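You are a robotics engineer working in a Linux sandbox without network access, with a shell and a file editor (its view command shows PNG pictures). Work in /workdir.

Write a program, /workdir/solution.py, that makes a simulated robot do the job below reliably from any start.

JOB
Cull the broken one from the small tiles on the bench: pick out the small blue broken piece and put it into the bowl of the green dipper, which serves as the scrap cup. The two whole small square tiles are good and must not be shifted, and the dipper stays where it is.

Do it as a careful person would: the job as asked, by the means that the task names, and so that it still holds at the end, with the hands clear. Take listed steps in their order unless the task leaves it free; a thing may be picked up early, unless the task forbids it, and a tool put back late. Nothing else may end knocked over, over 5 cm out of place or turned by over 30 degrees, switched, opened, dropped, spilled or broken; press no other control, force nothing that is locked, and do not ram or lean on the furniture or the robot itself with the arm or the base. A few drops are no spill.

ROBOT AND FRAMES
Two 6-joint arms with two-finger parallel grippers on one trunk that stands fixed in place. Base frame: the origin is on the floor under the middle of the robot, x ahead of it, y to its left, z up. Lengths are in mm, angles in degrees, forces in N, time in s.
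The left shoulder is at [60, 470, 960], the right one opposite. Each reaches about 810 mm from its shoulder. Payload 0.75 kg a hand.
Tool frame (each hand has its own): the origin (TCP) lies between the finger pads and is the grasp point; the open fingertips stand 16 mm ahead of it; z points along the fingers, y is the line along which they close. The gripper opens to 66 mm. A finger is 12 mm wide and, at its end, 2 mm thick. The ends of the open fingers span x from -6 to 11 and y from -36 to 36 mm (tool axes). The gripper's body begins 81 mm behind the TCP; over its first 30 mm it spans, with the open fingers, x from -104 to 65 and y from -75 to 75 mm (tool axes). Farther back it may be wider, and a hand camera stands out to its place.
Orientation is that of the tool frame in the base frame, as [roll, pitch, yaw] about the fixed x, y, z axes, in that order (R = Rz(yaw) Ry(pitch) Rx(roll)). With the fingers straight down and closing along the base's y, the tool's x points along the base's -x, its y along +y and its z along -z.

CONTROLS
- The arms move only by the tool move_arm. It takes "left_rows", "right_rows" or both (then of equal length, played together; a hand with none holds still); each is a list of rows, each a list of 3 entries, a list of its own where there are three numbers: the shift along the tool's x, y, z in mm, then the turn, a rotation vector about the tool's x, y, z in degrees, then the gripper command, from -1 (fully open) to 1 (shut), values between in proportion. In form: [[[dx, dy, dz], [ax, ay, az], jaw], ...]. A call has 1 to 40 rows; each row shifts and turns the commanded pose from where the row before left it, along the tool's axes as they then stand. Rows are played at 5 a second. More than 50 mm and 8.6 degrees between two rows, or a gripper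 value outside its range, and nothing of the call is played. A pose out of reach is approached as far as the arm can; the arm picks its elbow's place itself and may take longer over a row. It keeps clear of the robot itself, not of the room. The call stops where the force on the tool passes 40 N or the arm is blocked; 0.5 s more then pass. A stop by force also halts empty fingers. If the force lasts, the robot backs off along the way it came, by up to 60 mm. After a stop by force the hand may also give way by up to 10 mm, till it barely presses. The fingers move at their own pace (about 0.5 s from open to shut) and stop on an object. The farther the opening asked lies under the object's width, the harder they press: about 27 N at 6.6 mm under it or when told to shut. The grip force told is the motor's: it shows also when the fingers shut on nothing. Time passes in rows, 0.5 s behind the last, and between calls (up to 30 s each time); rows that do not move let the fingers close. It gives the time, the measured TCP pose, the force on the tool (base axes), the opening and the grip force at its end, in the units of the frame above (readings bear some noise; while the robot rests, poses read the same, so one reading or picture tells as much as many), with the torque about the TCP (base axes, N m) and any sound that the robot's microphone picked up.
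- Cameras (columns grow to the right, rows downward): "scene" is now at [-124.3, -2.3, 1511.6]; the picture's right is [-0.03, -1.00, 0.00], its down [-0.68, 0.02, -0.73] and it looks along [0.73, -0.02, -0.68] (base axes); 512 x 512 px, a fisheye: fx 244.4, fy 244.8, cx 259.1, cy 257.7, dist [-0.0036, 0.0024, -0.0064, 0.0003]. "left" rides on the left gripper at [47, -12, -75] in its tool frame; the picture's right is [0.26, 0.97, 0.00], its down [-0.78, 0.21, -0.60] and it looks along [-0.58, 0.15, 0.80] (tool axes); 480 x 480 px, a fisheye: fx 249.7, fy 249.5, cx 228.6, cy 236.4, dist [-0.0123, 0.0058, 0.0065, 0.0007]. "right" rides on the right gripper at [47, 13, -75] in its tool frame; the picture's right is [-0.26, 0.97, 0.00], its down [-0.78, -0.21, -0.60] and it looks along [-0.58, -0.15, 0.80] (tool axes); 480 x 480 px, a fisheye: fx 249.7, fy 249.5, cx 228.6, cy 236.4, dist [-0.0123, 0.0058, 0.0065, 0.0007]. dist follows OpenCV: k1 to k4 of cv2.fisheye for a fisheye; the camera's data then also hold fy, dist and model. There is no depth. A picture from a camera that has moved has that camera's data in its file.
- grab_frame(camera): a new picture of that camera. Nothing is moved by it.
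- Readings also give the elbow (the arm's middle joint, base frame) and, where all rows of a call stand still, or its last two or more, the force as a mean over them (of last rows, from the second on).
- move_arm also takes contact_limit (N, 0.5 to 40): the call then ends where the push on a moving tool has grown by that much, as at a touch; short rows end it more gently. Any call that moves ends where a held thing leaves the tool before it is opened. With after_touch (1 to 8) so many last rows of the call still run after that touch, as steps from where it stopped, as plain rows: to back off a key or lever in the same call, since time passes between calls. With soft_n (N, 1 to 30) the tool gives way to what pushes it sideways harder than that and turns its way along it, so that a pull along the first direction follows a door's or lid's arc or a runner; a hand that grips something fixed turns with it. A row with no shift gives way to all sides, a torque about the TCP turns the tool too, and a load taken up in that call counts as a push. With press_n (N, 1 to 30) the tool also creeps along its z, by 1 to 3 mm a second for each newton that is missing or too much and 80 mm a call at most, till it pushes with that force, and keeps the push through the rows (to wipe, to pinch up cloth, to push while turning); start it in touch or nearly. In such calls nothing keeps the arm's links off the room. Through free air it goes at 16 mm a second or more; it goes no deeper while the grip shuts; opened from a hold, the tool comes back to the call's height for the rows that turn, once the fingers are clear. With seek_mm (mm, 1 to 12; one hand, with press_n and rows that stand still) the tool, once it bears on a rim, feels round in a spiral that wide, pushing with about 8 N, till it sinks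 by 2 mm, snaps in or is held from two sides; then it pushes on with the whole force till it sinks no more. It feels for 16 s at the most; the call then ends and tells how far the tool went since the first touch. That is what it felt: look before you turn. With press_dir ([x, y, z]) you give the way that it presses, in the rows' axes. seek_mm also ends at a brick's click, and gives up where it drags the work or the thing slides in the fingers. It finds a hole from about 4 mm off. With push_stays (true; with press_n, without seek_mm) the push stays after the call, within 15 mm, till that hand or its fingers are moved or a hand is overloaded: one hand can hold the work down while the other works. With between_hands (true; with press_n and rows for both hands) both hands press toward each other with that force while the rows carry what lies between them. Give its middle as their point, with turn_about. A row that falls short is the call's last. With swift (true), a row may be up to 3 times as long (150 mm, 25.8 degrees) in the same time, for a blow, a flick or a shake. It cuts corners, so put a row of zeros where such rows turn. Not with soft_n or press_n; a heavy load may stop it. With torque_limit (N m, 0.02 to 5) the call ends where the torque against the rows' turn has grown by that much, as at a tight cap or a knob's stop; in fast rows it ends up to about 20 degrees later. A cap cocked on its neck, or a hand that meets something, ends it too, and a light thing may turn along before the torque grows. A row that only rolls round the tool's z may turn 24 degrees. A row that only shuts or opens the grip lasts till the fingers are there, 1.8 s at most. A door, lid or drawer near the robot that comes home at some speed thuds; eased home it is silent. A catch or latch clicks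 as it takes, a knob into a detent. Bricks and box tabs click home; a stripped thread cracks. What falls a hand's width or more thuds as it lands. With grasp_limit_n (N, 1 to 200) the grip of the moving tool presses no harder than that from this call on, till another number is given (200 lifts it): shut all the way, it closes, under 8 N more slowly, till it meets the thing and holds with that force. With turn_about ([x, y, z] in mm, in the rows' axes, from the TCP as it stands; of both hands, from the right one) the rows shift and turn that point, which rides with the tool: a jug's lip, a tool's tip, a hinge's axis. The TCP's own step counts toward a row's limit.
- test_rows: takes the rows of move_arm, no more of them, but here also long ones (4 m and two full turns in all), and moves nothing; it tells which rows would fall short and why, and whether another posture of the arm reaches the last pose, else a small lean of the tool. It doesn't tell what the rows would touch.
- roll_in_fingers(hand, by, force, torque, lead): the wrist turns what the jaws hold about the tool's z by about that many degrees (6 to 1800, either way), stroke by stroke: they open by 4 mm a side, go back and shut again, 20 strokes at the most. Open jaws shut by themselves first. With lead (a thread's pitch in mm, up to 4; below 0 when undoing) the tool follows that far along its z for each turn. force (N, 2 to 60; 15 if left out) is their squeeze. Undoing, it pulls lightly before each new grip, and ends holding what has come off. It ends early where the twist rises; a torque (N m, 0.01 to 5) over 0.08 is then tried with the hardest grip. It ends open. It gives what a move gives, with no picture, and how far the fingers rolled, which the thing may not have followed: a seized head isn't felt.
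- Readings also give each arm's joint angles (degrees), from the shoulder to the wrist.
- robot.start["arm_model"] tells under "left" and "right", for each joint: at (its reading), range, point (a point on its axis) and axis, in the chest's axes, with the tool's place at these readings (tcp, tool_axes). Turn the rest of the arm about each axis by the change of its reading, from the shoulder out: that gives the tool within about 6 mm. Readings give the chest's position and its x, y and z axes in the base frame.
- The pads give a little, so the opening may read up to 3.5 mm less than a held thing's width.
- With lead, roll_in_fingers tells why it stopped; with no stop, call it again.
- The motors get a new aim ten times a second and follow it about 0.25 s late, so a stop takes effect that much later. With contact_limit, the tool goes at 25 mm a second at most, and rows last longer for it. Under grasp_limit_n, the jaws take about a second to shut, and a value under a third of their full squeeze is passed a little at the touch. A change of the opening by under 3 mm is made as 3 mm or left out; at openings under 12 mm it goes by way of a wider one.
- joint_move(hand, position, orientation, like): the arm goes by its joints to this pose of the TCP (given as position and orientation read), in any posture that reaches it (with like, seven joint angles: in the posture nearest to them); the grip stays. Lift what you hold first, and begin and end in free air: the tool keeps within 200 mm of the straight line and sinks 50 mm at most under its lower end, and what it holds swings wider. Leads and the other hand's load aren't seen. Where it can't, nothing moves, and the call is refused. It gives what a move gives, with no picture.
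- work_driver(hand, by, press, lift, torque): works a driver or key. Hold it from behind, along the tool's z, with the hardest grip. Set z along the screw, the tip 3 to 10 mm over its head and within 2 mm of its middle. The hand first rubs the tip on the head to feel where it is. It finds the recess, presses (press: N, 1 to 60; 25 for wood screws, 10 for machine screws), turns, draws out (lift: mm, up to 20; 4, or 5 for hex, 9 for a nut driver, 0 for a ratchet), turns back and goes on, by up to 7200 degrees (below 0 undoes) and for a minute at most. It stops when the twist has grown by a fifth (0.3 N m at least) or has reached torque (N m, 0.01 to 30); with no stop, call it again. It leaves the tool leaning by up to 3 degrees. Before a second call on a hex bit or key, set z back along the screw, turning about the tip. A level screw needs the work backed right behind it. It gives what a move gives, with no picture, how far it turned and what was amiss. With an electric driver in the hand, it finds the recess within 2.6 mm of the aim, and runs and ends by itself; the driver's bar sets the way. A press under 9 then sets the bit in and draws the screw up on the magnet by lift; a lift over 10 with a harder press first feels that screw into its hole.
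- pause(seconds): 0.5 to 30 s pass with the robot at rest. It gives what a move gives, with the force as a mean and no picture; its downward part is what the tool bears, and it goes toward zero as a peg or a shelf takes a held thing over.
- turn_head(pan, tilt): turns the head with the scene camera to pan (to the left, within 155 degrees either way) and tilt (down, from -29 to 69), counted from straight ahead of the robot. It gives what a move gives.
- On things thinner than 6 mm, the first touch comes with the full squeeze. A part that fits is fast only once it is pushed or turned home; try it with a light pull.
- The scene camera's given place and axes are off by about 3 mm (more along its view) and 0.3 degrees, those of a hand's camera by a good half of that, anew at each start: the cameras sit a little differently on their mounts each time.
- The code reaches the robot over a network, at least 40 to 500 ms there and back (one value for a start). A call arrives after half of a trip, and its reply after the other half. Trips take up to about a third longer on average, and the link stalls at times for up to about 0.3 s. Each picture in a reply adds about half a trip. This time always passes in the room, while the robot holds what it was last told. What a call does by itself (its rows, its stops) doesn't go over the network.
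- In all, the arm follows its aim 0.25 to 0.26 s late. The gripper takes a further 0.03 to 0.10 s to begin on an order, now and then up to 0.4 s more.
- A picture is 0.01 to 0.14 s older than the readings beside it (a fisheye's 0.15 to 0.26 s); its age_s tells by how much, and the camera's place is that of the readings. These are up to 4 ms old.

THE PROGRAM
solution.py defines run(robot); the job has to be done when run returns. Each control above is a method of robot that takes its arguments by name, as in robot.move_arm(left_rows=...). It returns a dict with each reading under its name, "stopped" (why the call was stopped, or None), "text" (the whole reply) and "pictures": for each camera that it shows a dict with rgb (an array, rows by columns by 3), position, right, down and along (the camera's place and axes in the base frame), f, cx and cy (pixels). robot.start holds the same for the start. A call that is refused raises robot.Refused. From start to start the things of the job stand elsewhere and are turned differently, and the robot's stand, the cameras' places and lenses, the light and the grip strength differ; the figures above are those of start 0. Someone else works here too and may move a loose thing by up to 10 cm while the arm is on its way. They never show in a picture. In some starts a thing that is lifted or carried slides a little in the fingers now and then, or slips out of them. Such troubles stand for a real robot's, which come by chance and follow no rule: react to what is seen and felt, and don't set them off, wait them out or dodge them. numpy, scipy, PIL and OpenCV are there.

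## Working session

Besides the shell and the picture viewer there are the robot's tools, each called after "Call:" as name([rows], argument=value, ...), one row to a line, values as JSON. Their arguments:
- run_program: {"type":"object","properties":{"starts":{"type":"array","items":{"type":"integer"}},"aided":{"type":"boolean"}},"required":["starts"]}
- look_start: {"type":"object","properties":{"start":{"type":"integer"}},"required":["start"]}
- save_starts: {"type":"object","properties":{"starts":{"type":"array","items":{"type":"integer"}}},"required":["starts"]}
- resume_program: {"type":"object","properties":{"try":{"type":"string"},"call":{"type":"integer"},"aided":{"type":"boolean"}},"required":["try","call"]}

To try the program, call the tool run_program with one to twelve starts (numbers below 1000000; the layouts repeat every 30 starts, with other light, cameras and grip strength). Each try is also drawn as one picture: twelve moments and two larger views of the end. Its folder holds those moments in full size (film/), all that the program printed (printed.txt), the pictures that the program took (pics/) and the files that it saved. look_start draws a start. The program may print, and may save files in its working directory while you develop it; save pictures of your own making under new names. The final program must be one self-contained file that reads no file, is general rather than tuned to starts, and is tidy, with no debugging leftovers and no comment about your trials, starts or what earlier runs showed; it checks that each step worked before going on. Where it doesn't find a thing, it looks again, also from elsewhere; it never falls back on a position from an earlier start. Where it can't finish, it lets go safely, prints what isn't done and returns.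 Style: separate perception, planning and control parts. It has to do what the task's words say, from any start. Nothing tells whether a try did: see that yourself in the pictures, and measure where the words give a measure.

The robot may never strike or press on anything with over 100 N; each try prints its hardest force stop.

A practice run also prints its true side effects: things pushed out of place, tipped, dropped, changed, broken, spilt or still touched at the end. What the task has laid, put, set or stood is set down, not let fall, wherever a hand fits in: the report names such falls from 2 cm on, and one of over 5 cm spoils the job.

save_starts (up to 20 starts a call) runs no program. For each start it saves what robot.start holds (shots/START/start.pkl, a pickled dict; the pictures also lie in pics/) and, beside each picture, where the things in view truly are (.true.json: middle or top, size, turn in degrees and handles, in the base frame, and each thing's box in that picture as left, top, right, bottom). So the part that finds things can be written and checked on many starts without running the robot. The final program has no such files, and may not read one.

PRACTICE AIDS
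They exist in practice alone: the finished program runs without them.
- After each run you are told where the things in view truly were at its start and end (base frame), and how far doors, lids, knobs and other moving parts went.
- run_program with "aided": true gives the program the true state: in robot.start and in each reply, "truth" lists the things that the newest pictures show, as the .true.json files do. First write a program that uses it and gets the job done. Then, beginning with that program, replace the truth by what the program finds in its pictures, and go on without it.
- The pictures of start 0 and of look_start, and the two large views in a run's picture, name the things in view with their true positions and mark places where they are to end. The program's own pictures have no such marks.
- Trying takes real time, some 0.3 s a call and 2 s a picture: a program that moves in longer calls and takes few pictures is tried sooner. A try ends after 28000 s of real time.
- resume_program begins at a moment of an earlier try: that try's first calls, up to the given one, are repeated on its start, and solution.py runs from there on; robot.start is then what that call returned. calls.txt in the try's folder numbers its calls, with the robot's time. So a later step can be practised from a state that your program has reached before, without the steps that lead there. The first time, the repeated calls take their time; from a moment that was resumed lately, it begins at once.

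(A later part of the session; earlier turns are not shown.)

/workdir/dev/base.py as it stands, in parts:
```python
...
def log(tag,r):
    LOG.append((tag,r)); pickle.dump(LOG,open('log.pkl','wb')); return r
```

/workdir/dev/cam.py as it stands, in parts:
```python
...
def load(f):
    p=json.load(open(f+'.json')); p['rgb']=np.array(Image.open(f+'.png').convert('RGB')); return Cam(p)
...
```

View /workdir/start0/pics/000_scene.png

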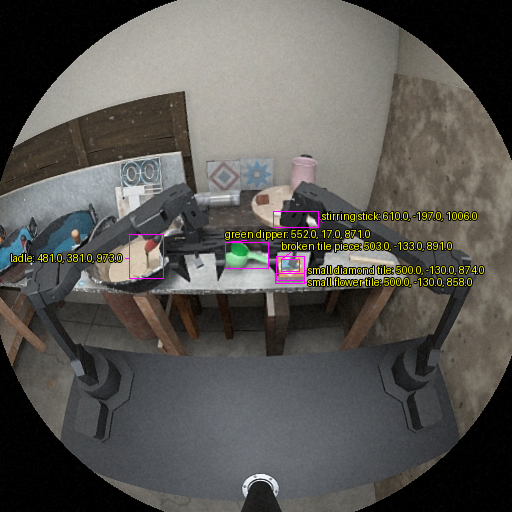

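View /workdir/runs/006_start20/fits.png

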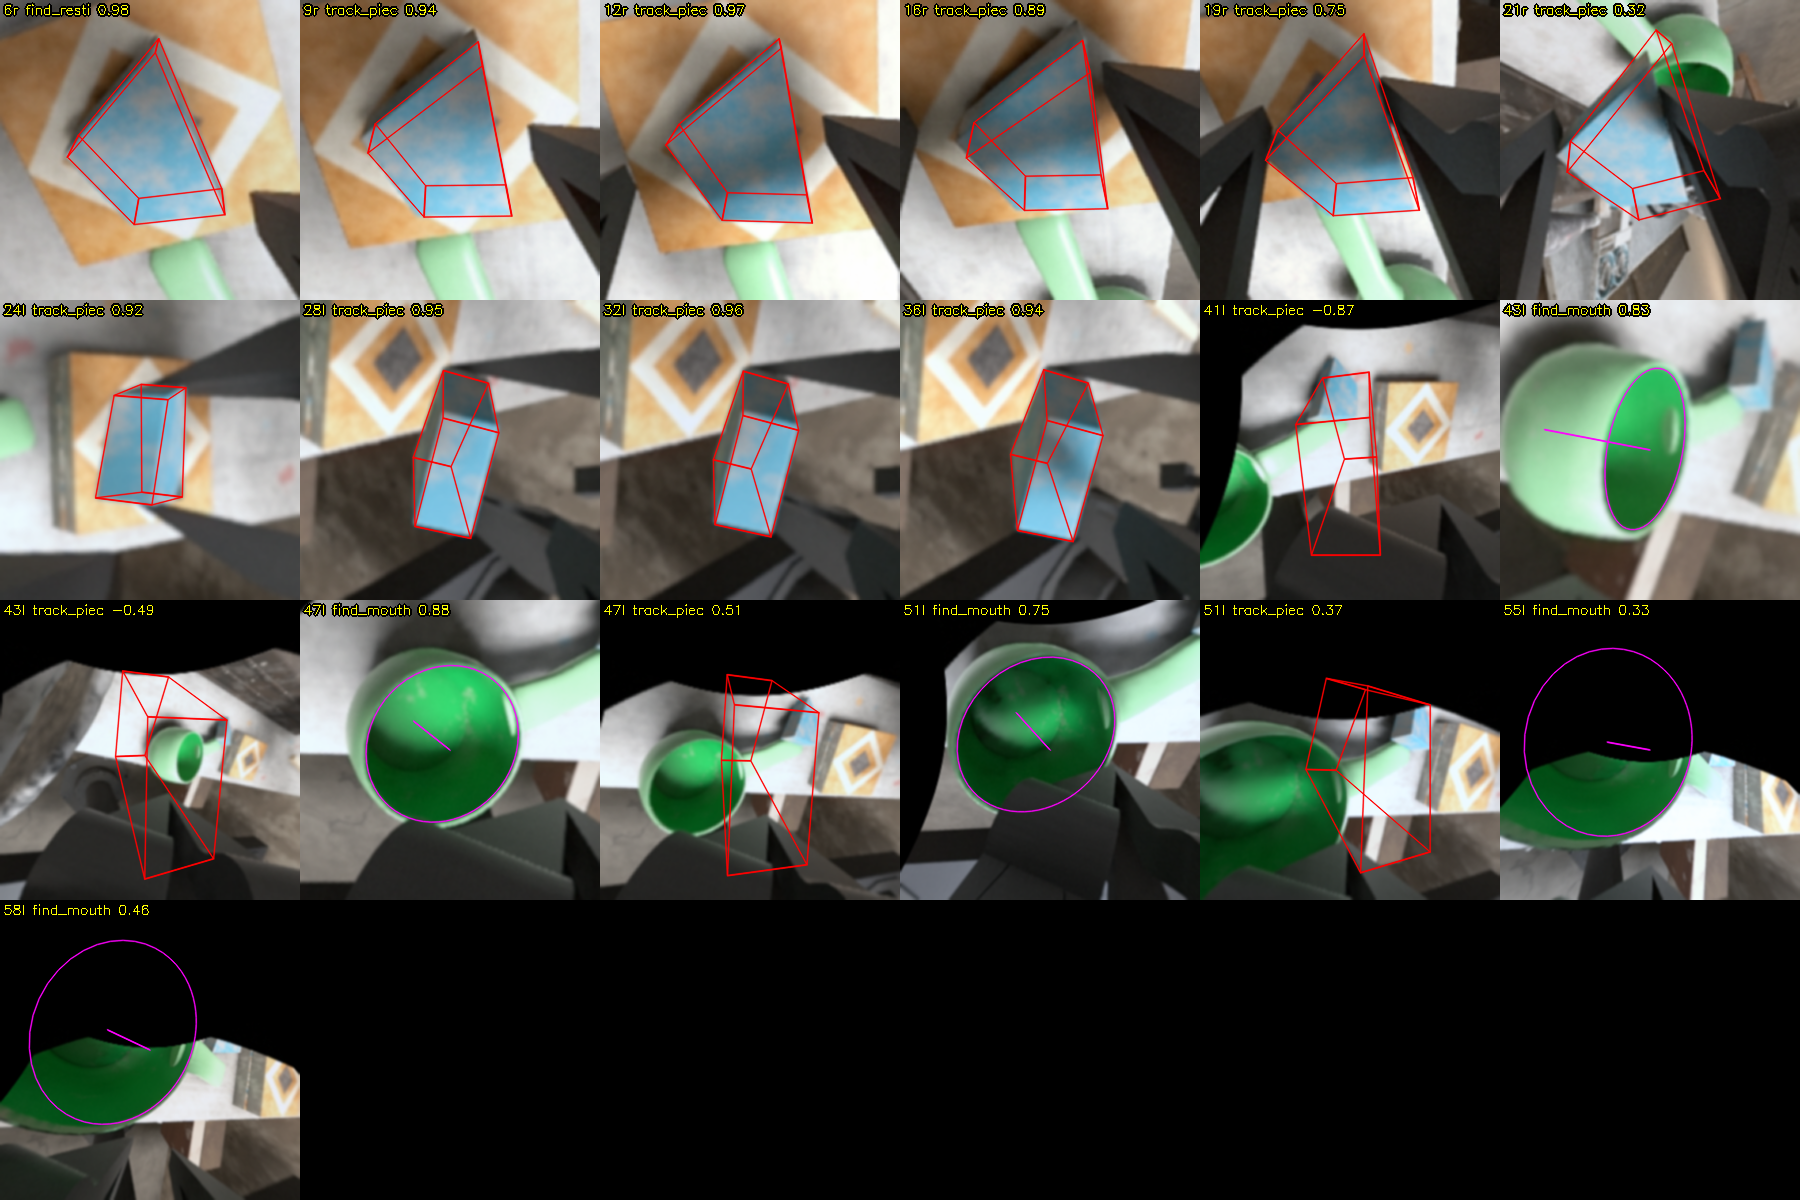

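```bash
cd /workdir; cat runs/006_start20/printed.txt | cut -c1-220; ls runs/006_start20; cat dev/replay.py dev/t5.py dev/t6.py dev/viz.py dev/base.py
```

```text
 1 t=2.2 right n=8 [283.7, -267.6, 1137.2] F [9.6, 9.8, 7.6] w 65.9 0.0 q [ 42  -9  85   0 104  42]  
 2 t=4.5 left n=8 [282.3, 267.4, 1137.3] F [9.6, -11.4, 8.3] w 65.9 0.1 q [ 42  -9  86   0 104  42]  
survey [ 514.90645597 -126.64973468  885.        ] [491.40516797  62.14761624 918.43380852] [ 0.09636724 -0.29360664  0.95105652]
 5 t=11.9 right n=25 [499.5, -135.0, 971.5] F [2.4, 2.8, 6.4] w 65.9 0.0 q [ 37  30  64   0  71 -54]  
   [6r] find_resting_piece q=0.98 (array([ 505.6, -127. ,  883.6]), array([-9.3, -0.3, -1.4])) 
 7 t=15.4 right n=7 [503.7, -136.7, 935.8] F [-21.5, -15.6, -5.8] w 65.9 0.1 q [ 37  39  55   0  80 -64]  
 8 t=16.6 right n=3 [506.9, -135.8, 941.5] F [-21.0, -15.3, -5.6] w 65.9 0.0 q [ 37  39  54   0  81 -63]  
   [9r] track_piece q=0.94 (array([ 501.7, -123.6,  883.2]), array([-3.9,  3.4, -0.3])) [-8.3 -0.1  0.2]
pick off 45 [ 12.6  -2.8 -43. ] [ 501.7 -123.6  883.2]
 10 t=19.0 right n=7 [505.0, -127.0, 918.9] F [-23.1, -20.2, -4.2] w 65.9 0.1 q [ 40  46  46  -7  87 -60]  
 11 t=20.2 right n=3 [504.8, -126.0, 916.5] F [-22.9, -19.7, -5.5] w 65.9 0.1 q [ 40  46  45  -7  88 -60]  
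   [12r] track_piece q=0.97 (array([ 501.9, -127.5,  888.1]), array([ 0.2, -3.9,  4.9])) [ 4.   1.1 -0.4]
pick off 20 [ -6.1  -0.7 -14.7] [ 501.9 -127.5  888.1]
 13 t=22.1 right n=5 [504.1, -127.4, 898.5] F [18.0, 15.5, 10.7] w 65.9 0.1 q [ 39  45  51  -3  82 -61]  
 14 t=23.4 right n=3 [503.9, -127.8, 899.0] F [19.1, 19.1, 7.4] w 65.9 0.0 q [ 39  44  53  -3  80 -61]  
 15 t=24.7 right n=3 [509.4, -138.3, 899.2] F [2.3, 3.1, -0.8] w 65.9 0.1 q [ 38  44  53  -4  80 -62]  
   [16r] track_piece q=0.89 (array([ 499.5, -122.5,  885.1]), array([-2.4,  5. , -3.1])) [-4.1 -0.6  1. ]
pick off 0 [12.9 -3.1  1.4] [ 499.5 -122.5  885.1]
 17 t=26.5 right n=3 [509.3, -140.0, 899.5] F [18.9, 14.6, 5.0] w 42.1 32.8 q [ 38  44  53  -3  81 -62]  
width 42.1
 18 t=28.7 right n=8 [497.0, -142.4, 924.8] F [-0.6, -0.8, -10.2] w 42.1 32.5 q [ 38  43  50  -3  87 -62]  
   [19r] track_piece q=0.75 (array([ 491.9, -130.8,  915.4]), array([-0.1,  7.2,  4.3])) [3.  1.8 8.3]
 20 t=33.0 right n=16 [500.3, -74.4, 974.0] F [20.7, 12.4, 0.0] w 42.1 33.0 q [ 33  30  74  37  52 -66]  
   [21r] track_piece q=0.32 (array([490.1, -69. , 980. ]), array([ -9.4, -10.3,   4.3])) [ 0.2 -9.9 -4.9]
 22 t=42.1 left n=40 [347.0, 133.3, 1140.9] F [-12.5, 6.8, -9.7] w 65.9 0.1 q [  34   -6   96   44   60 -169]  
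 23 t=45.0 left n=11 [470.5, -17.9, 1082.3] F [-21.7, 18.3, -9.7] w 65.9 0.1 q [  40   34   50   39   60 -159]  
   [24l] track_piece q=0.92 (array([504.1, -66.8, 985.6]), array([13.9,  2.2,  5.6])) [ 1.6 13.7 -2.1]
handover offset [13.9  2.2  5.6] [ 1.6 13.7 -2.1]
 25 t=47.8 left n=9 [507.8, -11.0, 1029.1] F [-17.3, 10.8, -3.0] w 65.9 0.0 q [  35   56   18   43   80 -148]  
 26 t=48.6 left n=3 [508.0, -11.0, 1031.9] F [-15.3, 10.2, -2.5] w 65.9 0.0 q [  35   57   17   43   80 -148]  
 27 t=49.9 left n=3 [510.0, -8.8, 1031.4] F [7.3, -4.9, 3.5] w 65.9 0.0 q [  35   57   17   44   81 -148]  
   [28l] track_piece q=0.95 (array([504.1, -68.3, 994.1]), array([ 0.1, -1.6,  8.5])) [ 1.2  0.6 -1.1]
take off 60 [ -2.2 -11.1 -53.6] [504.1 -68.3 994.1]
 29 t=51.0 left n=5 [510.1, -8.7, 1031.0] F [5.6, -4.5, 3.4] w 65.9 0.1 q [  35   57   17   44   81 -148]  
 30 t=51.9 left n=5 [510.6, -9.0, 1018.8] F [15.5, -10.1, 2.1] w 65.9 0.1 q [  35   57   18   44   80 -149]  
 31 t=52.8 left n=5 [509.1, -8.5, 1033.3] F [-12.5, 8.6, -1.6] w 65.9 0.1 q [  35   57   16   44   81 -148]  
   [32l] track_piece q=0.96 (array([504.6, -67.9, 995.4]), array([0.5, 0.4, 1.3])) [-0.2  0.7 -0.9]
take off 35 [ -4.9 -10.2 -53.7] [504.6 -67.9 995.4]
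 33 t=53.9 left n=8 [508.4, -10.0, 1030.4] F [6.0, -4.0, 3.8] w 65.9 0.1 q [  35   57   17   44   81 -148]  
 34 t=54.8 left n=8 [507.9, -12.1, 1023.2] F [-5.2, 4.5, -0.9] w 65.9 0.0 q [  35   57   18   44   80 -149]  
 35 t=55.6 left n=7 [507.0, -14.1, 1018.7] F [-2.8, 3.2, -1.8] w 65.9 0.0 q [  36   57   18   43   80 -149]  
   [36l] track_piece q=0.94 (array([505. , -66.7, 995.5]), array([0.3, 1.3, 0.2])) [ 0.  -0.4  1.3]
take off 0 [ -4.4 -16.8 -38.7] [505.  -66.7 995.5]
 38 t=57.9 left n=3 [506.5, -14.4, 1025.2] F [1.7, 0.1, 1.4] w 0.0 25.7 q [  36   59   13   43   82 -147]  
width 0.0
 39 t=59.3 right n=3 [500.1, -75.7, 979.2] F [-0.5, 0.4, -5.1] w 65.9 0.2 q [ 33  29  74  37  51 -66]  
 40 t=61.6 right n=8 [491.4, -119.9, 1015.3] F [6.9, 3.4, -4.2] w 65.9 0.2 q [ 28  22  78  37  58 -66]  
   [41l] track_piece q=-0.87 (array([ 534.4,   11.6, 1005. ]), array([28.5, 38.2, -9.8])) [16.4  4.8 14.2]
plan [480.  43. 917.] [-0.06 -0.46 -0.89] 2.135795801013484 -6.274833024333198 (np.float64(43.45477518362736), np.float64(-25.390515120108347), np.float64(68.79019788114606), np.float64(149.61053978188124))
 42 t=66.4 left n=17 [452.8, 197.0, 1048.8] F [16.0, -11.5, 5.6] w 0.0 26.3 q [  23   11   85   31   69 -156]  
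   [43l] find_mouth q=0.83 (array([481.6,  73.3, 929.8]), array([-9.8, 11.1, 11.4])) [-0.6  5.5  1.7]
   [43l] track_piece q=-0.49 (array([ 487.3,  225.6, 1055. ]), array([14.4, -7.8, 17.6])) [10.2 -2.8 -2.3]
plan 75 [456.8  59.5 906. ] [-0.21 -0.42 -0.88] 0.18156317180590714 -11.358911197315784 [481.6  73.3 929.8] [ 0.2  -0.28  0.94] [ 38.  -16.1 -18.7]
 44 t=73.0 left n=30 [495.9, 66.6, 1000.2] F [-15.1, 9.9, -6.2] w 0.0 26.0 q [  34   54   19   28   99 -141]  
 45 t=74.5 left n=9 [490.0, 55.8, 998.7] F [2.0, 0.1, 0.7] w 0.0 25.0 q [  35   58   12   28  101 -140]  
 46 t=75.9 left n=8 [482.4, 48.3, 990.8] F [-5.1, 4.8, 1.3] w 0.0 25.9 q [  36   58   14   28  101 -140]  
   [47l] find_mouth q=0.88 (array([476.9,  71.9, 926.5]), array([-4.7, -1.4, -3.3])) [-0.   0.3  0.1]
   [47l] track_piece q=0.51 (array([529.7,  67.8, 991.1]), array([ 6.4,  0.3, -2.4])) [-5.9 -2.9  1.4]
plan 35 [448.4  56.7 905.9] [-0.19 -0.44 -0.88] 0.03354316327715823 -14.114666787691561 [476.9  71.9 926.5] [ 0.2  -0.28  0.94] [ 44.6 -17.4 -17.9]
 48 t=79.4 left n=12 [464.5, 33.0, 918.0] F [28.1, -21.5, 3.6] w 0.0 26.2 q [  38   50   42   28   83 -146]  
 49 t=81.5 left n=7 [449.0, 46.2, 933.8] F [26.0, -19.1, 1.4] w 0.0 25.6 q [  38   43   53   28   78 -149]  
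 50 t=82.9 left n=4 [451.4, 49.2, 936.3] F [-5.5, 3.6, -8.5] w 0.0 25.6 q [  38   42   53   28   79 -149]  
   [51l] find_mouth q=0.75 (array([469.4,  78.9, 923.9]), array([-7.5,  7. , -2.6])) [ 1.2 -6.3 -2.1]
   [51l] track_piece q=0.37 (array([508.6,  63. , 938.7]), array([ 9.8, -5.5,  2. ])) [ 5.2  1.2 -1.5]
plan 3 [437.   64.2 904. ] [-0.19 -0.43 -0.88] 0.028664040858882717 -17.83541292443448 [469.4  78.9 923.9] [ 0.09 -0.3   0.95] [ 54.4 -11.7 -19.2]
 52 t=85.5 left n=8 [441.2, 56.7, 909.5] F [21.6, -16.9, 0.0] w 0.0 25.3 q [  38   40   63   29   72 -153]  
 53 t=87.0 left n=4 [436.6, 60.6, 905.1] F [20.5, -15.8, -1.0] w 0.0 25.9 q [  38   39   66   29   70 -154]  
 54 t=88.5 left n=3 [434.4, 63.6, 904.9] F [6.6, -6.4, -4.9] w 0.0 26.0 q [  38   38   66   29   71 -154]  
   [55l] find_mouth q=0.33 (array([506.4,  86. , 913.3]), array([ 37. ,   7.1, -10.6])) [  1.5 -11.8  -3.9]
 57 t=90.6 left n=3 [434.5, 63.8, 905.9] F [10.6, -9.0, -3.1] w 27.0 0.0 q [  38   38   66   29   71 -154]  
   [58l] find_mouth q=0.46 (array([499.9,  84.2, 911.3]), array([ 30.5,   5.3, -12.6])) [  2.4 -15.4  -5.1]
 59 t=99.3 left n=40 [376.9, 227.4, 1014.2] F [-4.7, -2.9, -8.7] w 27.0 0.0 q [  21    1  105   38   69 -167] stopped in row 38 (left hand): the force on the tool passed its limit at 40 N (the readings are from after the
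Traceback (most recent call last):
  File "solution.py", line 761, in run
    try: _run(_Spy(robot))
         ~~~~^^^^^^^^^^^^^
  File "solution.py", line 711, in run
    Job(robot).run()
    ~~~~~~~~~~~~~~^^
  File "solution.py", line 703, in run
    taker.move(nudged(taker.pose, bowl[:3, 2] * 90), pace=8)
    ~~~~~~~~~~^^^^^^^^^^^^^^^^^^^^^^^^^^^^^^^^^^^^^^^^^^^^^^
  File "solution.py", line 614, in move
    self._play(rows + self._still(1))
    ~~~~~~~~~~^^^^^^^^^^^^^^^^^^^^^^^
  File "solution.py", line 595, in _play
    raise Setback(f"the {self.name} arm was stopped: {reply['stopped']}")
<run_path>.Setback: the left arm was stopped: stopped in row 38 (left hand): the force on the tool passed its limit at 40 N (the readings are from after the stop); the commanded pose is now the measured one

Traceback (most recent call last):
  File "solution.py", line 761, in run
    try: _run(_Spy(robot))
         ~~~~^^^^^^^^^^^^^
  File "solution.py", line 711, in run
    Job(robot).run()
    ~~~~~~~~~~~~~~^^
  File "solution.py", line 703, in run
    taker.move(nudged(taker.pose, bowl[:3, 2] * 90), pace=8)
    ~~~~~~~~~~^^^^^^^^^^^^^^^^^^^^^^^^^^^^^^^^^^^^^^^^^^^^^^
  File "solution.py", line 614, in move
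    self._play(rows + self._still(1))
    ~~~~~~~~~~^^^^^^^^^^^^^^^^^^^^^^^
  File "solution.py", line 595, in _play
    raise Setback(f"the {self.name} arm was stopped: {reply['stopped']}")
<run_path>.Setback: the left arm was stopped: stopped in row 38 (left hand): the force on the tool passed its limit at 40 N (the readings are from after the stop); the commanded pose is now the measured one
calls.txt
film
film.png
fits.png
log.pkl
pics
printed.txt
solution.py
import S,pickle,numpy as np,sys,time
from base import pose
from viz import draw,grid
np.set_printoptions(suppress=True,precision=2,linewidth=200)
def views(run):
    st,L,F=pickle.load(open(f'{run}/log.pkl','rb')); last=st; V={}
    for i,(n,k,r) in enumerate(L):
        if n=='grab_frame':
            for c,p in r['pictures'].items():
                if c=='scene': V[p['tag']]=lambda p=p:S.View(p)
                else:
                    t,R=pose(last,c); V[p['tag']]=lambda p=p,T=S.make_pose(R,t),w=last[c+'_width']:S.View(p,T,w)
        elif 'left_position' in r: last=r
    return V,F
import S,pickle,numpy as np,json,glob,time
from base import pose
np.set_printoptions(suppress=True,precision=2,linewidth=200)
st=pickle.load(open('../shots/0/start.pkl','rb'))
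K={h:S.Kinematics(st['arm_model'][h],st['chest position']) for h in('left','right')}
for t,r in pickle.load(open('../runs/004_start20/log.pkl','rb'))[::4]:
    if t=='go':
        for h in K: p,R=pose(r,h); print(h,np.array(K[h].posture(S.make_pose(R,p))),r[h+'_joint angles'][4:])
for s in [0,2,7,13,16,17,21,23,25,26,28]:
    th={t['name']:t for f in glob.glob(f'../shots/{s}/pics/*.true.json') for t in json.load(open(f))['things']}
    P=S.make_pose(S.axes_from(S.UP,[.058,-.998,0]),np.array(th['broken tile piece']['centre'])+[-2,2,0])
    c,g=S.plan_pick(K['right'],P); T=P@g; print(s,'pick',round(c),T[:3,3],T[:3,2],T[:3,0],np.array(K['right'].posture(T)), S.transform(T,S.finger_points(66))[:,2].min())
    G,g2=S.plan_handover(K['right'],K['left'],np.linalg.inv(g),P[0,3]-15); L=G@np.linalg.inv(g)@g2
    print('   give',G[:3,3],G[:3,2],np.array(K['right'].posture(G)),'take',L[:3,2],L[:3,0],np.array(K['left'].posture(L)))
    d=th['green dipper'];yaw=np.radians(d['yaw']);t=np.radians(d['tilt']);h=np.array([np.cos(yaw),np.sin(yaw),0]); n=h*np.sin(t)+[0,0,np.cos(t)]
    C=np.array(d['centre'])-49.5*(h*np.cos(t)-[0,0,np.sin(t)])+33*n; B=S.make_pose(S.axes_from(n,S.AHEAD),C)
    t0=time.time();T,f,room=S.plan_lowering(K['left'],B,np.linalg.inv(g2),18); print('   low',C,n,T[:3,3],T[:3,2],round(f,1),round(room,1),np.array(K['left'].posture(T)),round(time.time()-t0,2))
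from replay import *
V,F=views('../runs/006_start20'); ims=[]
for name,tag,guess,a,T,q in F[:10]:
    v=V[tag](); t=time.time()
    if name=='find_resting_piece': r=S.find_resting_piece(v,guess); P0=r.pose
    elif tag in('9r','12r','16r'): r=S.track_piece(v,P0,6,3)
    elif tag in('19r','21r'): r=S.track_piece(v,v.tool@held,4,4)
    else: r=S.track_piece(v,guess,*a)
    if tag in('16r','19r','21r'): held=np.linalg.inv(v.tool)@r.pose; print(held[:3].round(2))
    print(tag,r.pose[:3,3],r.pose[:3,2],r.pose[:3,0],round(r.quality,2),round(time.time()-t,1))
    ims.append(draw(S,v,r.pose[:3,3],[r.pose],text=tag,reach=50,size=360,gamma=.8))
grid(ims,5,'../v.png')
import numpy as np,cv2,json
from PIL import Image
from grid import grid
def loadpic(f):
    p=json.load(open(f+'.json')); p['rgb']=np.array(Image.open(f+'.png').convert('RGB')); return p
def draw(S,view,place,pieces=(),mouths=(),text='',reach=75,size=300,gamma=1):
    c=S.CloseUp(view,np.array(place,float),reach); im=(255*np.clip(c.rgb/255,0,1)**gamma).astype(np.uint8); k=size/im.shape[0]
    im=cv2.resize(im,(size,size),interpolation=cv2.INTER_CUBIC)
    P=lambda X:(((c.project(X)+.5)*k-.5)*16).astype(np.int32)
    for T,col in zip(pieces,[(255,0,0),(255,255,0)]):
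        if T is None: continue
        q=P(S.transform(T,S.PIECE_CORNERS))
        cv2.polylines(im,[q[:4],q[4:]]+[q[[i,i+4]] for i in range(4)],True,col,1,cv2.LINE_AA,4)
    a=np.linspace(0,6.283,60)
    for T,col in zip(mouths,[(255,0,255),(255,255,0)]):
        if T is None: continue
        cv2.polylines(im,[P(S.transform(T,np.c_[np.cos(a),np.sin(a),0*a]*S.MOUTH_RADIUS)),P(S.transform(T,[[0,0,0],[0,0,-63]]))],True,col,1,cv2.LINE_AA,4)
    cv2.putText(im,text,(3,14),0,.45,(0,0,0),3);cv2.putText(im,text,(3,14),0,.45,(255,255,0),1)
    return im
import numpy as np, pickle
from scipy.spatial.transform import Rotation as Rot
def pose(r,h):
    return np.array(r[h+'_position'],float), Rot.from_euler('xyz',r[h+'_orientation'],degrees=True).as_matrix()
def rows_to(p0,R0,p1,R1,jaw,step=40,ang=8):
    rv=Rot.from_matrix(R0.T@R1).as_rotvec()
    n=max(1,int(np.ceil(max(np.linalg.norm(p1-p0)/step,np.degrees(np.linalg.norm(rv))/ang))))
    rows=[];R=R0
    for i in range(n):
        rows.append([(R.T@(p1-p0)/n).tolist(),np.degrees(rv/n).tolist(),jaw]); R=R@Rot.from_rotvec(rv/n).as_matrix()
    return rows
def frame(z,y):
    z=np.array(z,float);z/=np.linalg.norm(z);y=np.array(y,float);y=y-z*(y@z);y/=np.linalg.norm(y)
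    return np.column_stack([np.cross(y,z),y,z])
LOG=[]
def log(tag,r):
    LOG.append((tag,r)); pickle.dump(LOG,open('log.pkl','wb')); return r
```

```bash
cd /workdir/dev; cat > t7.py <<'E'
import pickle,numpy as np,json,glob,S
np.set_printoptions(suppress=True,precision=2,linewidth=200)
st,L,F=pickle.load(open('../runs/006_start20/log.pkl','rb'))
for h in('left','right'): print(h,st['arm_model'][h]['range'],st['arm_model'][h]['at'])
print(L[0][2].keys())
for i in (24,25,28,38): print(i+1,L[i][2]['text'][:420],'\n')
for s in range(30):
    th={t['name']:t for f in glob.glob(f'../shots/{s}/pics/*.true.json') for t in json.load(open(f))['things']}
    d=th['green dipper'];yaw=np.radians(d['yaw']);t=np.radians(d['tilt']);h=np.array([np.cos(yaw),np.sin(yaw),0]); n=h*np.sin(t)+[0,0,np.cos(t)]
    C=np.array(d['centre'])-49.5*(h*np.cos(t)-[0,0,np.sin(t)])+33*n
    P=np.array(th['broken tile piece']['centre'])
    print(s,P,C.round(),(C-P).round(),d['yaw'],d['tilt'],'L',round(np.hypot(C[0]-60,C[1]-470)),'R',round(np.hypot(C[0]-60,C[1]+470)))
E
python3 t7.py; cat feas.py | head -60
```

```text
left [[-175.0, 175.0], [-104.0, 70.0], [0.0, 0.0], [2.0, 178.0], [-175.0, 175.0], [-105.0, 126.0], [-175.0, 175.0]] [60.06, 14.83, 0.0, 62.4, 0.07, 103.58, 59.97]
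right [[-175.0, 175.0], [-104.0, 70.0], [0.0, 0.0], [2.0, 178.0], [-175.0, 175.0], [-105.0, 126.0], [-175.0, 175.0]] [59.88, 12.6, 0.0, 65.51, -0.02, 102.65, 59.84]
dict_keys(['stopped', 'text', 'clock', 'left_position', 'left_orientation', 'left_force', 'left_moment', 'left_width', 'left_finger_force', 'left_joint angles', 'left_elbow', 'right_position', 'right_orientation', 'right_force', 'right_moment', 'right_width', 'right_finger_force', 'right_joint angles', 'right_elbow', "right joints allow a turn about the tool's z of", 'chest position', 'chest axes', 'head pan, tilt', 'pictures'])
25 clock: 47.8
left_position: [507.8, -11.0, 1029.1]
left_orientation: [130.1, 1.1, -6.5]
left_force: [-17.3, 10.8, -3.0]
left_moment: [-0.11, -0.27, 0.26]
left_width: 65.9
left_finger_force: 0.0
left_joint angles: [35.2, 56.5, 0.0, 17.6, 43.4, 80.4, -148.4]
left_elbow: [291.1, 307.1, 1076.1]
right_position: [500.0, -75.4, 976.8]
right_orientation: [-177.0, 41.5, -97.6]
right_force: [9.7, 6.7, -2.3]
right_moment: [-0.13 

26 clock: 48.6
left_position: [508.0, -11.0, 1031.9]
left_orientation: [129.8, 0.7, -6.5]
left_force: [-15.3, 10.2, -2.5]
left_moment: [-0.09, -0.23, 0.23]
left_width: 65.9
left_finger_force: 0.0
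left_joint angles: [35.2, 56.6, 0.0, 17.1, 43.4, 80.4, -148.4]
left_elbow: [292.1, 306.9, 1076.1]
left hand out of reach, approached as far as the arm can: row 1 (row 1: the arm is stretched; short by 5.0 mm and 0.0 degrees)
ri 

29 clock: 51.0
left_position: [510.1, -8.7, 1031.0]
left_orientation: [129.8, 0.8, -6.5]
left_force: [5.6, -4.5, 3.4]
left_moment: [0.13, -0.03, 0.01]
left_width: 65.9
left_finger_force: 0.1
left_joint angles: [34.8, 56.7, 0.0, 17.0, 43.6, 80.6, -148.5]
left_elbow: [293.0, 308.0, 1074.9]
left hand out of reach, approached as far as the arm can: row 1 (row 1: the arm is stretched; short by 6.0 mm and 1.0 degrees)
right_p 

39 clock: 59.3
left_position: [506.4, -14.4, 1025.3]
left_orientation: [130.4, 0.8, -6.9]
left_force: [-5.8, 5.4, -0.7]
left_mean force: [-5.61, 4.81, -0.26]
left_moment: [-0.18, -0.03, 0.01]
left_width: 0.0
left_finger_force: 26.0
left_joint angles: [35.6, 58.4, 0.0, 14.4, 42.9, 81.3, -147.5]
left_elbow: [293.0, 303.1, 1065.9]
right_position: [500.1, -75.7, 979.2]
right_orientation: [-176.8, 41.7, -97.5]
right_force: [ 

0 [ 503. -133.  891.] [555.  51. 920.] [ 52. 184.  29.] -95.0 21 L 648 R 719
1 [ 503. -133.  891.] [511. 103. 920.] [  8. 236.  29.] -113.0 21 L 582 R 729
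2 [ 553. -132.  891.] [542.  69. 920.] [-11. 201.  29.] 81.0 21 L 627 R 723
3 [ 553. -133.  891.] [539.  38. 920.] [-14. 171.  29.] 34.0 21 L 646 R 698
4 [ 453. -133.  891.] [431.  61. 920.] [-22. 194.  29.] 68.0 21 L 552 R 648
5 [ 503. -133.  891.] [487.  42. 919.] [-16. 175.  28.] 172.0 39 L 605 R 666
6 [ 453. -133.  891.] [493.  76. 920.] [ 40. 209.  29.] -107.0 21 L 586 R 697
7 [ 453. -182.  891.] [477.  31. 920.] [ 24. 213.  29.] -125.0 21 L 605 R 652
8 [ 453. -183.  891.] [465.  54. 920.] [ 12. 237.  29.] -62.0 21 L 580 R 662
9 [ 503. -132.  891.] [478.  70. 920.] [-25. 202.  29.] 63.0 21 L 579 R 683
10 [ 503. -132.  891.] [497.  84. 920.] [ -6. 216.  29.] -52.0 21 L 583 R 706
11 [ 453. -183.  891.] [486.  -8. 920.] [ 33. 175.  29.] 95.0 21 L 640 R 628
12 [ 503. -133.  891.] [513.  59. 920.] [ 10. 192.  29.] 116.0 21 L 612 R 697
13 [ 503. -183.  891.] [526.  34. 920.] [ 23. 217.  29.] -136.0 21 L 638 R 686
14 [ 503. -182.  891.] [496.  38. 920.] [ -7. 220.  29.] -45.0 21 L 613 R 669
15 [ 503. -182.  891.] [474.  10. 920.] [-29. 192.  29.] 76.0 21 L 619 R 633
16 [ 503. -133.  891.] [552. 107. 920.] [ 49. 240.  29.] -100.0 21 L 611 R 758
17 [ 503. -133.  891.] [529.  73. 920.] [ 26. 206.  29.] 105.0 21 L 615 R 717
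18 [ 503. -132.  891.] [497.  23. 920.] [ -6. 155.  29.] 110.0 21 L 625 R 658
19 [ 453. -133.  891.] [454. 113. 920.] [  1. 246.  29.] -65.0 21 L 532 R 704
20 [ 503. -133.  891.] [479.  58. 920.] [-24. 191.  29.] -74.0 21 L 587 R 674
21 [ 453. -182.  891.] [424. -28. 920.] [-29. 154.  29.] 84.0 21 L 617 R 573
22 [ 503. -132.  891.] [494.  53. 920.] [ -9. 185.  29.] -44.0 21 L 602 R 680
23 [ 553. -132.  891.] [533. 112. 920.] [-20. 244.  29.] -4.0 21 L 593 R 750
24 [ 503. -132.  891.] [510.  52. 920.] [  7. 184.  29.] 59.0 21 L 615 R 689
25 [ 553. -132.  891.] [555.  14. 919.] [  2. 146.  28.] -177.0 32 L 673 R 693
26 [ 503. -132.  891.] [483. 137. 920.] [-20. 269.  29.] -90.0 21 L 538 R 740
27 [ 503. -183.  891.] [503.   4. 920.] [  0. 187.  29.] -79.0 21 L 643 R 649
28 [ 553. -133.  891.] [578.  56. 920.] [ 25. 189.  29.] -132.0 21 L 663 R 738
29 [ 453. -132.  891.] [442.  70. 920.] [-11. 202.  29.] 54.0 21 L 553 R 661
import numpy as np,json,glob
from scipy.spatial.transform import Rotation as Rot
from scipy.optimize import minimize
from base import frame
OUT=np.array([(0,0),(65.3,0),(42.6,43.6),(7.55,33.4)])-[30.6,17.6]
def seg(a,b,n): return np.linspace(a,b,n)
PP=np.vstack([seg([*OUT[i],z],[*OUT[(i+1)%4],z],12) for i in range(4) for z in(-9,9)]+[seg([*o,-9],[*o,9],5) for o in OUT])
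def fingers(w):
    d=np.arange(0,70,3.);P=[]
    for s in(-1,1):
        for x in(-1,1):
            for o in(0,1):
                P.append(np.c_[3+x*(6+.22*d),s*(w/2+o*np.minimum(2+.38*d,22)),16-d])
    return np.vstack(P)
prof=np.array([(39,0),(43,-14),(45,-30),(44,-44),(39,-56),(33,-62),(24,-65),(0,-65)],float)
def wall(q):
    p=np.c_[np.hypot(q[:,0],q[:,1]),q[:,2]]; a=prof[:-1];e=prof[1:]-a
    t=np.clip(((p[:,None]-a)*e).sum(-1)/(e*e).sum(-1),0,1); d=np.linalg.norm(p[:,None]-a-t[...,None]*e,axis=-1).min(1)
    out=(p[:,1]<0)&(p[:,0]>np.interp(-p[:,1],-prof[:,1],prof[:,0]))
    return np.where(out,-d,d)-1
def solve(C,n,S,Rp,tp,w,margin):
    pts=np.vstack([PP@Rp.T+tp,fingers(w+6)]); B=frame(n,[0,1,0]); best=None
    d=(C-S)*[1,1,0];d/=np.linalg.norm(d)
    for lean in(20,50):
      for roll in range(0,360,90):
        R0=frame(d*np.sin(np.radians(lean))-[0,0,np.cos(np.radians(lean))],np.cross(d,[0,0,1]))@Rot.from_euler('z',roll,degrees=True).as_matrix()
        def T(x): return C+x[:3],Rot.from_rotvec(x[3:]/50).as_matrix()@R0
        def con(x):
            p,R=T(x); q=(pts@R.T+p-C)@B
            c=wall(q); k=np.sort(c)[:12]-margin
            return np.r_[k,592-np.linalg.norm(p-200*R[:,2]-S),(-R[2,2]-.5)*100]
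        r=minimize(lambda x:(T(x)[0]+T(x)[1]@tp)[2],np.r_[n*20-R0@tp,0,0,0],constraints={'type':'ineq','fun':con},method='SLSQP',options={'maxiter':60})
        p,R=T(r.x); q=(p+R@tp-C)@B
        if con(r.x).min()>-.5 and np.hypot(*q[:2])<25 and (best is None or r.fun<best[0]): best=(r.fun,np.degrees(np.arccos(-R[2,2])),q[2],((PP@Rp.T+tp)@R.T+p)[:,2].min())
    return np.round(best,0) if best else None
for s in [0,1,2,4,5,8,14,16,17,21,23,24,25,26,28]:
    th={t['name']:t for f in glob.glob(f'../shots/{s}/pics/*.true.json') for t in json.load(open(f))['things']}['green dipper']
    yaw=np.radians(th['yaw']);t=np.radians(th['tilt']);h=np.array([np.cos(yaw),np.sin(yaw),0]); n=h*np.sin(t)+[0,0,np.cos(t)]
    C=np.array(th['centre'])-49.5*(h*np.cos(t)-[0,0,np.sin(t)])+33*n
    Re=np.diag([1.,-1,-1]); te=np.array([-3,2,12.])
    Rf=np.array([[0,1,0],[0,0,1],[1,0,0.]]); tf=np.array([3,0,22.])
    SR=np.array([60,-470,960]);SL=np.array([60,470,960])
    print(s,C.round(),'edgeR',solve(C,n,SR,Re,te,41,3),'edgeL',solve(C,n,SL,Re,te,41,3),'faceL',solve(C,n,SL,Rf,tf,18,3),'faceR',solve(C,n,SR,Rf,tf,18,3),flush=True)
```

```bash
cd /workdir/dev; timeout 500 python3 feas.py
```

```text
0 [555.  51. 920.] edgeR [910.  43.  -8. 880.] edgeL [909.  24.  -8. 887.] faceL [895.  24. -21. 855.] faceR [896.  41. -23. 869.]
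1 [511. 103. 920.] edgeR [911.  52.  -8. 878.] edgeL [909.  29.  -7. 885.] faceL [888.  23. -30. 860.] faceR [896.  44. -24. 870.]
2 [542.  69. 920.] edgeR [914.  47.  -1. 889.] edgeL [910.  30.  -8. 888.] faceL [888.  22. -29. 861.] faceR [912.  43.  -4. 874.]
4 [431.  61. 920.] edgeR [909.  28.  -7. 885.] edgeL [904.  17. -14. 888.] faceL [888.  21. -29. 860.] faceR [900.  20. -18. 861.]
5 [487.  42. 919.] edgeR [909.  32.  -7. 887.] edgeL [906.  27.  -5. 883.] faceL [888.  34. -28. 863.] faceR [888.  35. -28. 863.]
8 [465.  54. 920.] edgeR [910.  34.  -8. 883.] edgeL [909.  28.  -7. 885.] faceL [891.   6. -30. 856.] faceR [889.  29. -31. 864.]
14 [496.  38. 920.] edgeR [909.  33.  -7. 883.] edgeL [909.  22.  -8. 889.] faceL [895.  14. -23. 857.] faceR [893.  31. -25. 869.]
16 [552. 107. 920.] edgeR [912.  55.  -7. 879.] edgeL [909.  28.  -7. 886.] faceL [890.  20. -30. 858.] faceR [903.  52. -16. 867.]
17 [529.  73. 920.] edgeR [913.  45.  -3. 888.] edgeL [903.  26. -16. 884.] faceL [888.  21. -29. 861.] faceR [908.  41.  -8. 869.]
21 [424. -28. 920.] edgeR [912.  34.  -3. 885.] edgeL [903.  26. -16. 884.] faceL [888.  21. -29. 861.] faceR [889.  12. -27. 858.]
23 [533. 112. 920.] edgeR [916.  57.   1. 882.] edgeL [913.  27.  -2. 889.] faceL [891.  12. -29. 857.] faceR [914.  51.  -1. 878.]
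24 [510.  52. 920.] edgeR [911.  42.  -2. 884.] edgeL [904.  20. -15. 887.] faceL [888.  21. -29. 861.] faceR [908.  31.  -9. 869.]
25 [555.  14. 919.] edgeR [905.  36. -13. 880.] edgeL [908.  33.  -6. 882.] faceL [888.  28. -28. 862.] faceR [888.  34. -28. 863.]
26 [483. 137. 920.] edgeR [910.  48.  -8. 879.] edgeL [909.  29.  -7. 885.] faceL [888.  21. -29. 861.] faceR [899.  46. -19. 862.]
28 [578.  56. 920.] edgeR [909.  47. -10. 879.] edgeL [909.  34.  -7. 882.] faceL [892.  30. -27. 868.] faceR [898.  44. -22. 860.]
```

```bash
cd /workdir/dev; cat > t7.py <<'E'
import pickle,numpy as np,json,glob,S
np.set_printoptions(suppress=True,precision=2,linewidth=200)
st,L,F=pickle.load(open('../runs/006_start20/log.pkl','rb'))
r=L[5][2]; print(r.keys()); print(r['text']); print({k:v for k,v in r['pictures']['right'].items() if k!='rgb'})
print(L[38][2]['text'])
print(L[58][2]['text'])
E
python3 t7.py; cat t4.py
```

```text
dict_keys(['stopped', 'text', 'taken', 'pictures'])
taken
{'position': array([ 473.3, -194.2, 1034.6]), 'right': array([-0.95,  0.25, -0.15]), 'down': array([0.06, 0.67, 0.74]), 'along': array([ 0.29,  0.7 , -0.66]), 'f': 249.7, 'cx': 228.6, 'cy': 236.4, 'fy': 249.5, 'dist': array([-0.01,  0.01,  0.01,  0.  ]), 'model': 'fisheye', 'age_s': 0.202, 'tag': '6r'}
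clock: 59.3
left_position: [506.4, -14.4, 1025.3]
left_orientation: [130.4, 0.8, -6.9]
left_force: [-5.8, 5.4, -0.7]
left_mean force: [-5.61, 4.81, -0.26]
left_moment: [-0.18, -0.03, 0.01]
left_width: 0.0
left_finger_force: 26.0
left_joint angles: [35.6, 58.4, 0.0, 14.4, 42.9, 81.3, -147.5]
left_elbow: [293.0, 303.1, 1065.9]
right_position: [500.1, -75.7, 979.2]
right_orientation: [-176.8, 41.7, -97.5]
right_force: [-0.5, 0.4, -5.1]
right_mean force: [1.16, 0.94, -4.21]
right_moment: [0.11, -0.25, -0.17]
right_width: 65.9
right_finger_force: 0.2
right_joint angles: [32.7, 28.8, 0.0, 73.9, 37.1, 51.4, -65.6]
right_elbow: [226.0, -364.1, 1194.2]
right joints allow a turn about the tool's z of: [240.0, -110.0]
chest position: [0.1, -0.1, 959.8]
chest axes: [[1.0, 0.0, 0.0], [0.0, 1.0, 0.0], [0.0, 0.0, 1.0]]
head pan, tilt: [0.0, 45.1]
clock: 99.3
left_position: [376.9, 227.4, 1014.2]
left_orientation: [144.6, 6.9, 2.3]
left_force: [-4.7, -2.9, -8.7]
left_moment: [-1.17, -0.12, 0.4]
left_width: 27.0
left_finger_force: 0.0
left_joint angles: [20.8, 1.3, 0.0, 104.7, 37.7, 69.1, -167.0]
left_elbow: [121.9, 446.0, 1259.0]
right_position: [490.8, -120.5, 1023.6]
right_orientation: [-178.3, 41.4, -98.2]
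right_force: [-3.3, -1.0, -0.9]
right_moment: [-0.03, -0.27, -0.17]
right_width: 65.9
right_finger_force: 0.0
right_joint angles: [28.4, 21.4, 0.0, 77.1, 37.0, 58.4, -66.2]
right_elbow: [205.0, -390.9, 1217.1]
left joints allow a turn about the tool's z of: [0.0, -340.0]
chest position: [0.1, -0.1, 959.8]
chest axes: [[1.0, 0.0, 0.0], [0.0, 1.0, 0.0], [0.0, 0.0, 1.0]]
head pan, tilt: [0.0, 45.1]
stops so far: 1, the hardest at 40 N
stopped in row 38 (left hand): the force on the tool passed its limit at 40 N (the readings are from after the stop); the commanded pose is now the measured one
import os,glob,time
os.system('cat p0_head.py p1_perc.py > S.py')
import S
from viz import *
ims=[]
files=[('../runs/003_start0/pics/'+n,[501,-131,891]) for n in ['007_right','012_right','015_right','018_right','025_left']]+[('../runs/004_start20/pics/'+n,[501,-131,891]) for n in ['006_left','008_left','023_right','032_right']]
for s in [1,2,3,6,7,10,11,13,15,17,19,22,23,24,26]:
    th={t['name']:t for t in json.load(open(f'../shots/{s}/pics/000_right.true.json'))['things']}
    files.append((f'../shots/{s}/pics/000_right',th['broken tile piece']['centre']))
for f,pl in files:
    v=S.View(loadpic(f)); t=time.time(); pl=np.array(pl,float)
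    sp=S.spot_piece(v,pl,80)
    r=S.find_resting_piece(v,pl if sp is None else sp)
    if r: print(f[-24:],None if sp is None else (sp-pl).round(),(r.pose[:3,3]-pl).round(1),r.pose[:3,0].round(2),r.pose[:3,2].round(2),round(r.quality,2),round(time.time()-t,1))
    ims.append(draw(S,v,pl if r is None else r.pose[:3,3],[r.pose] if r else [],text=f[-22:],reach=55))
grid(ims,6,'../v.png')
```

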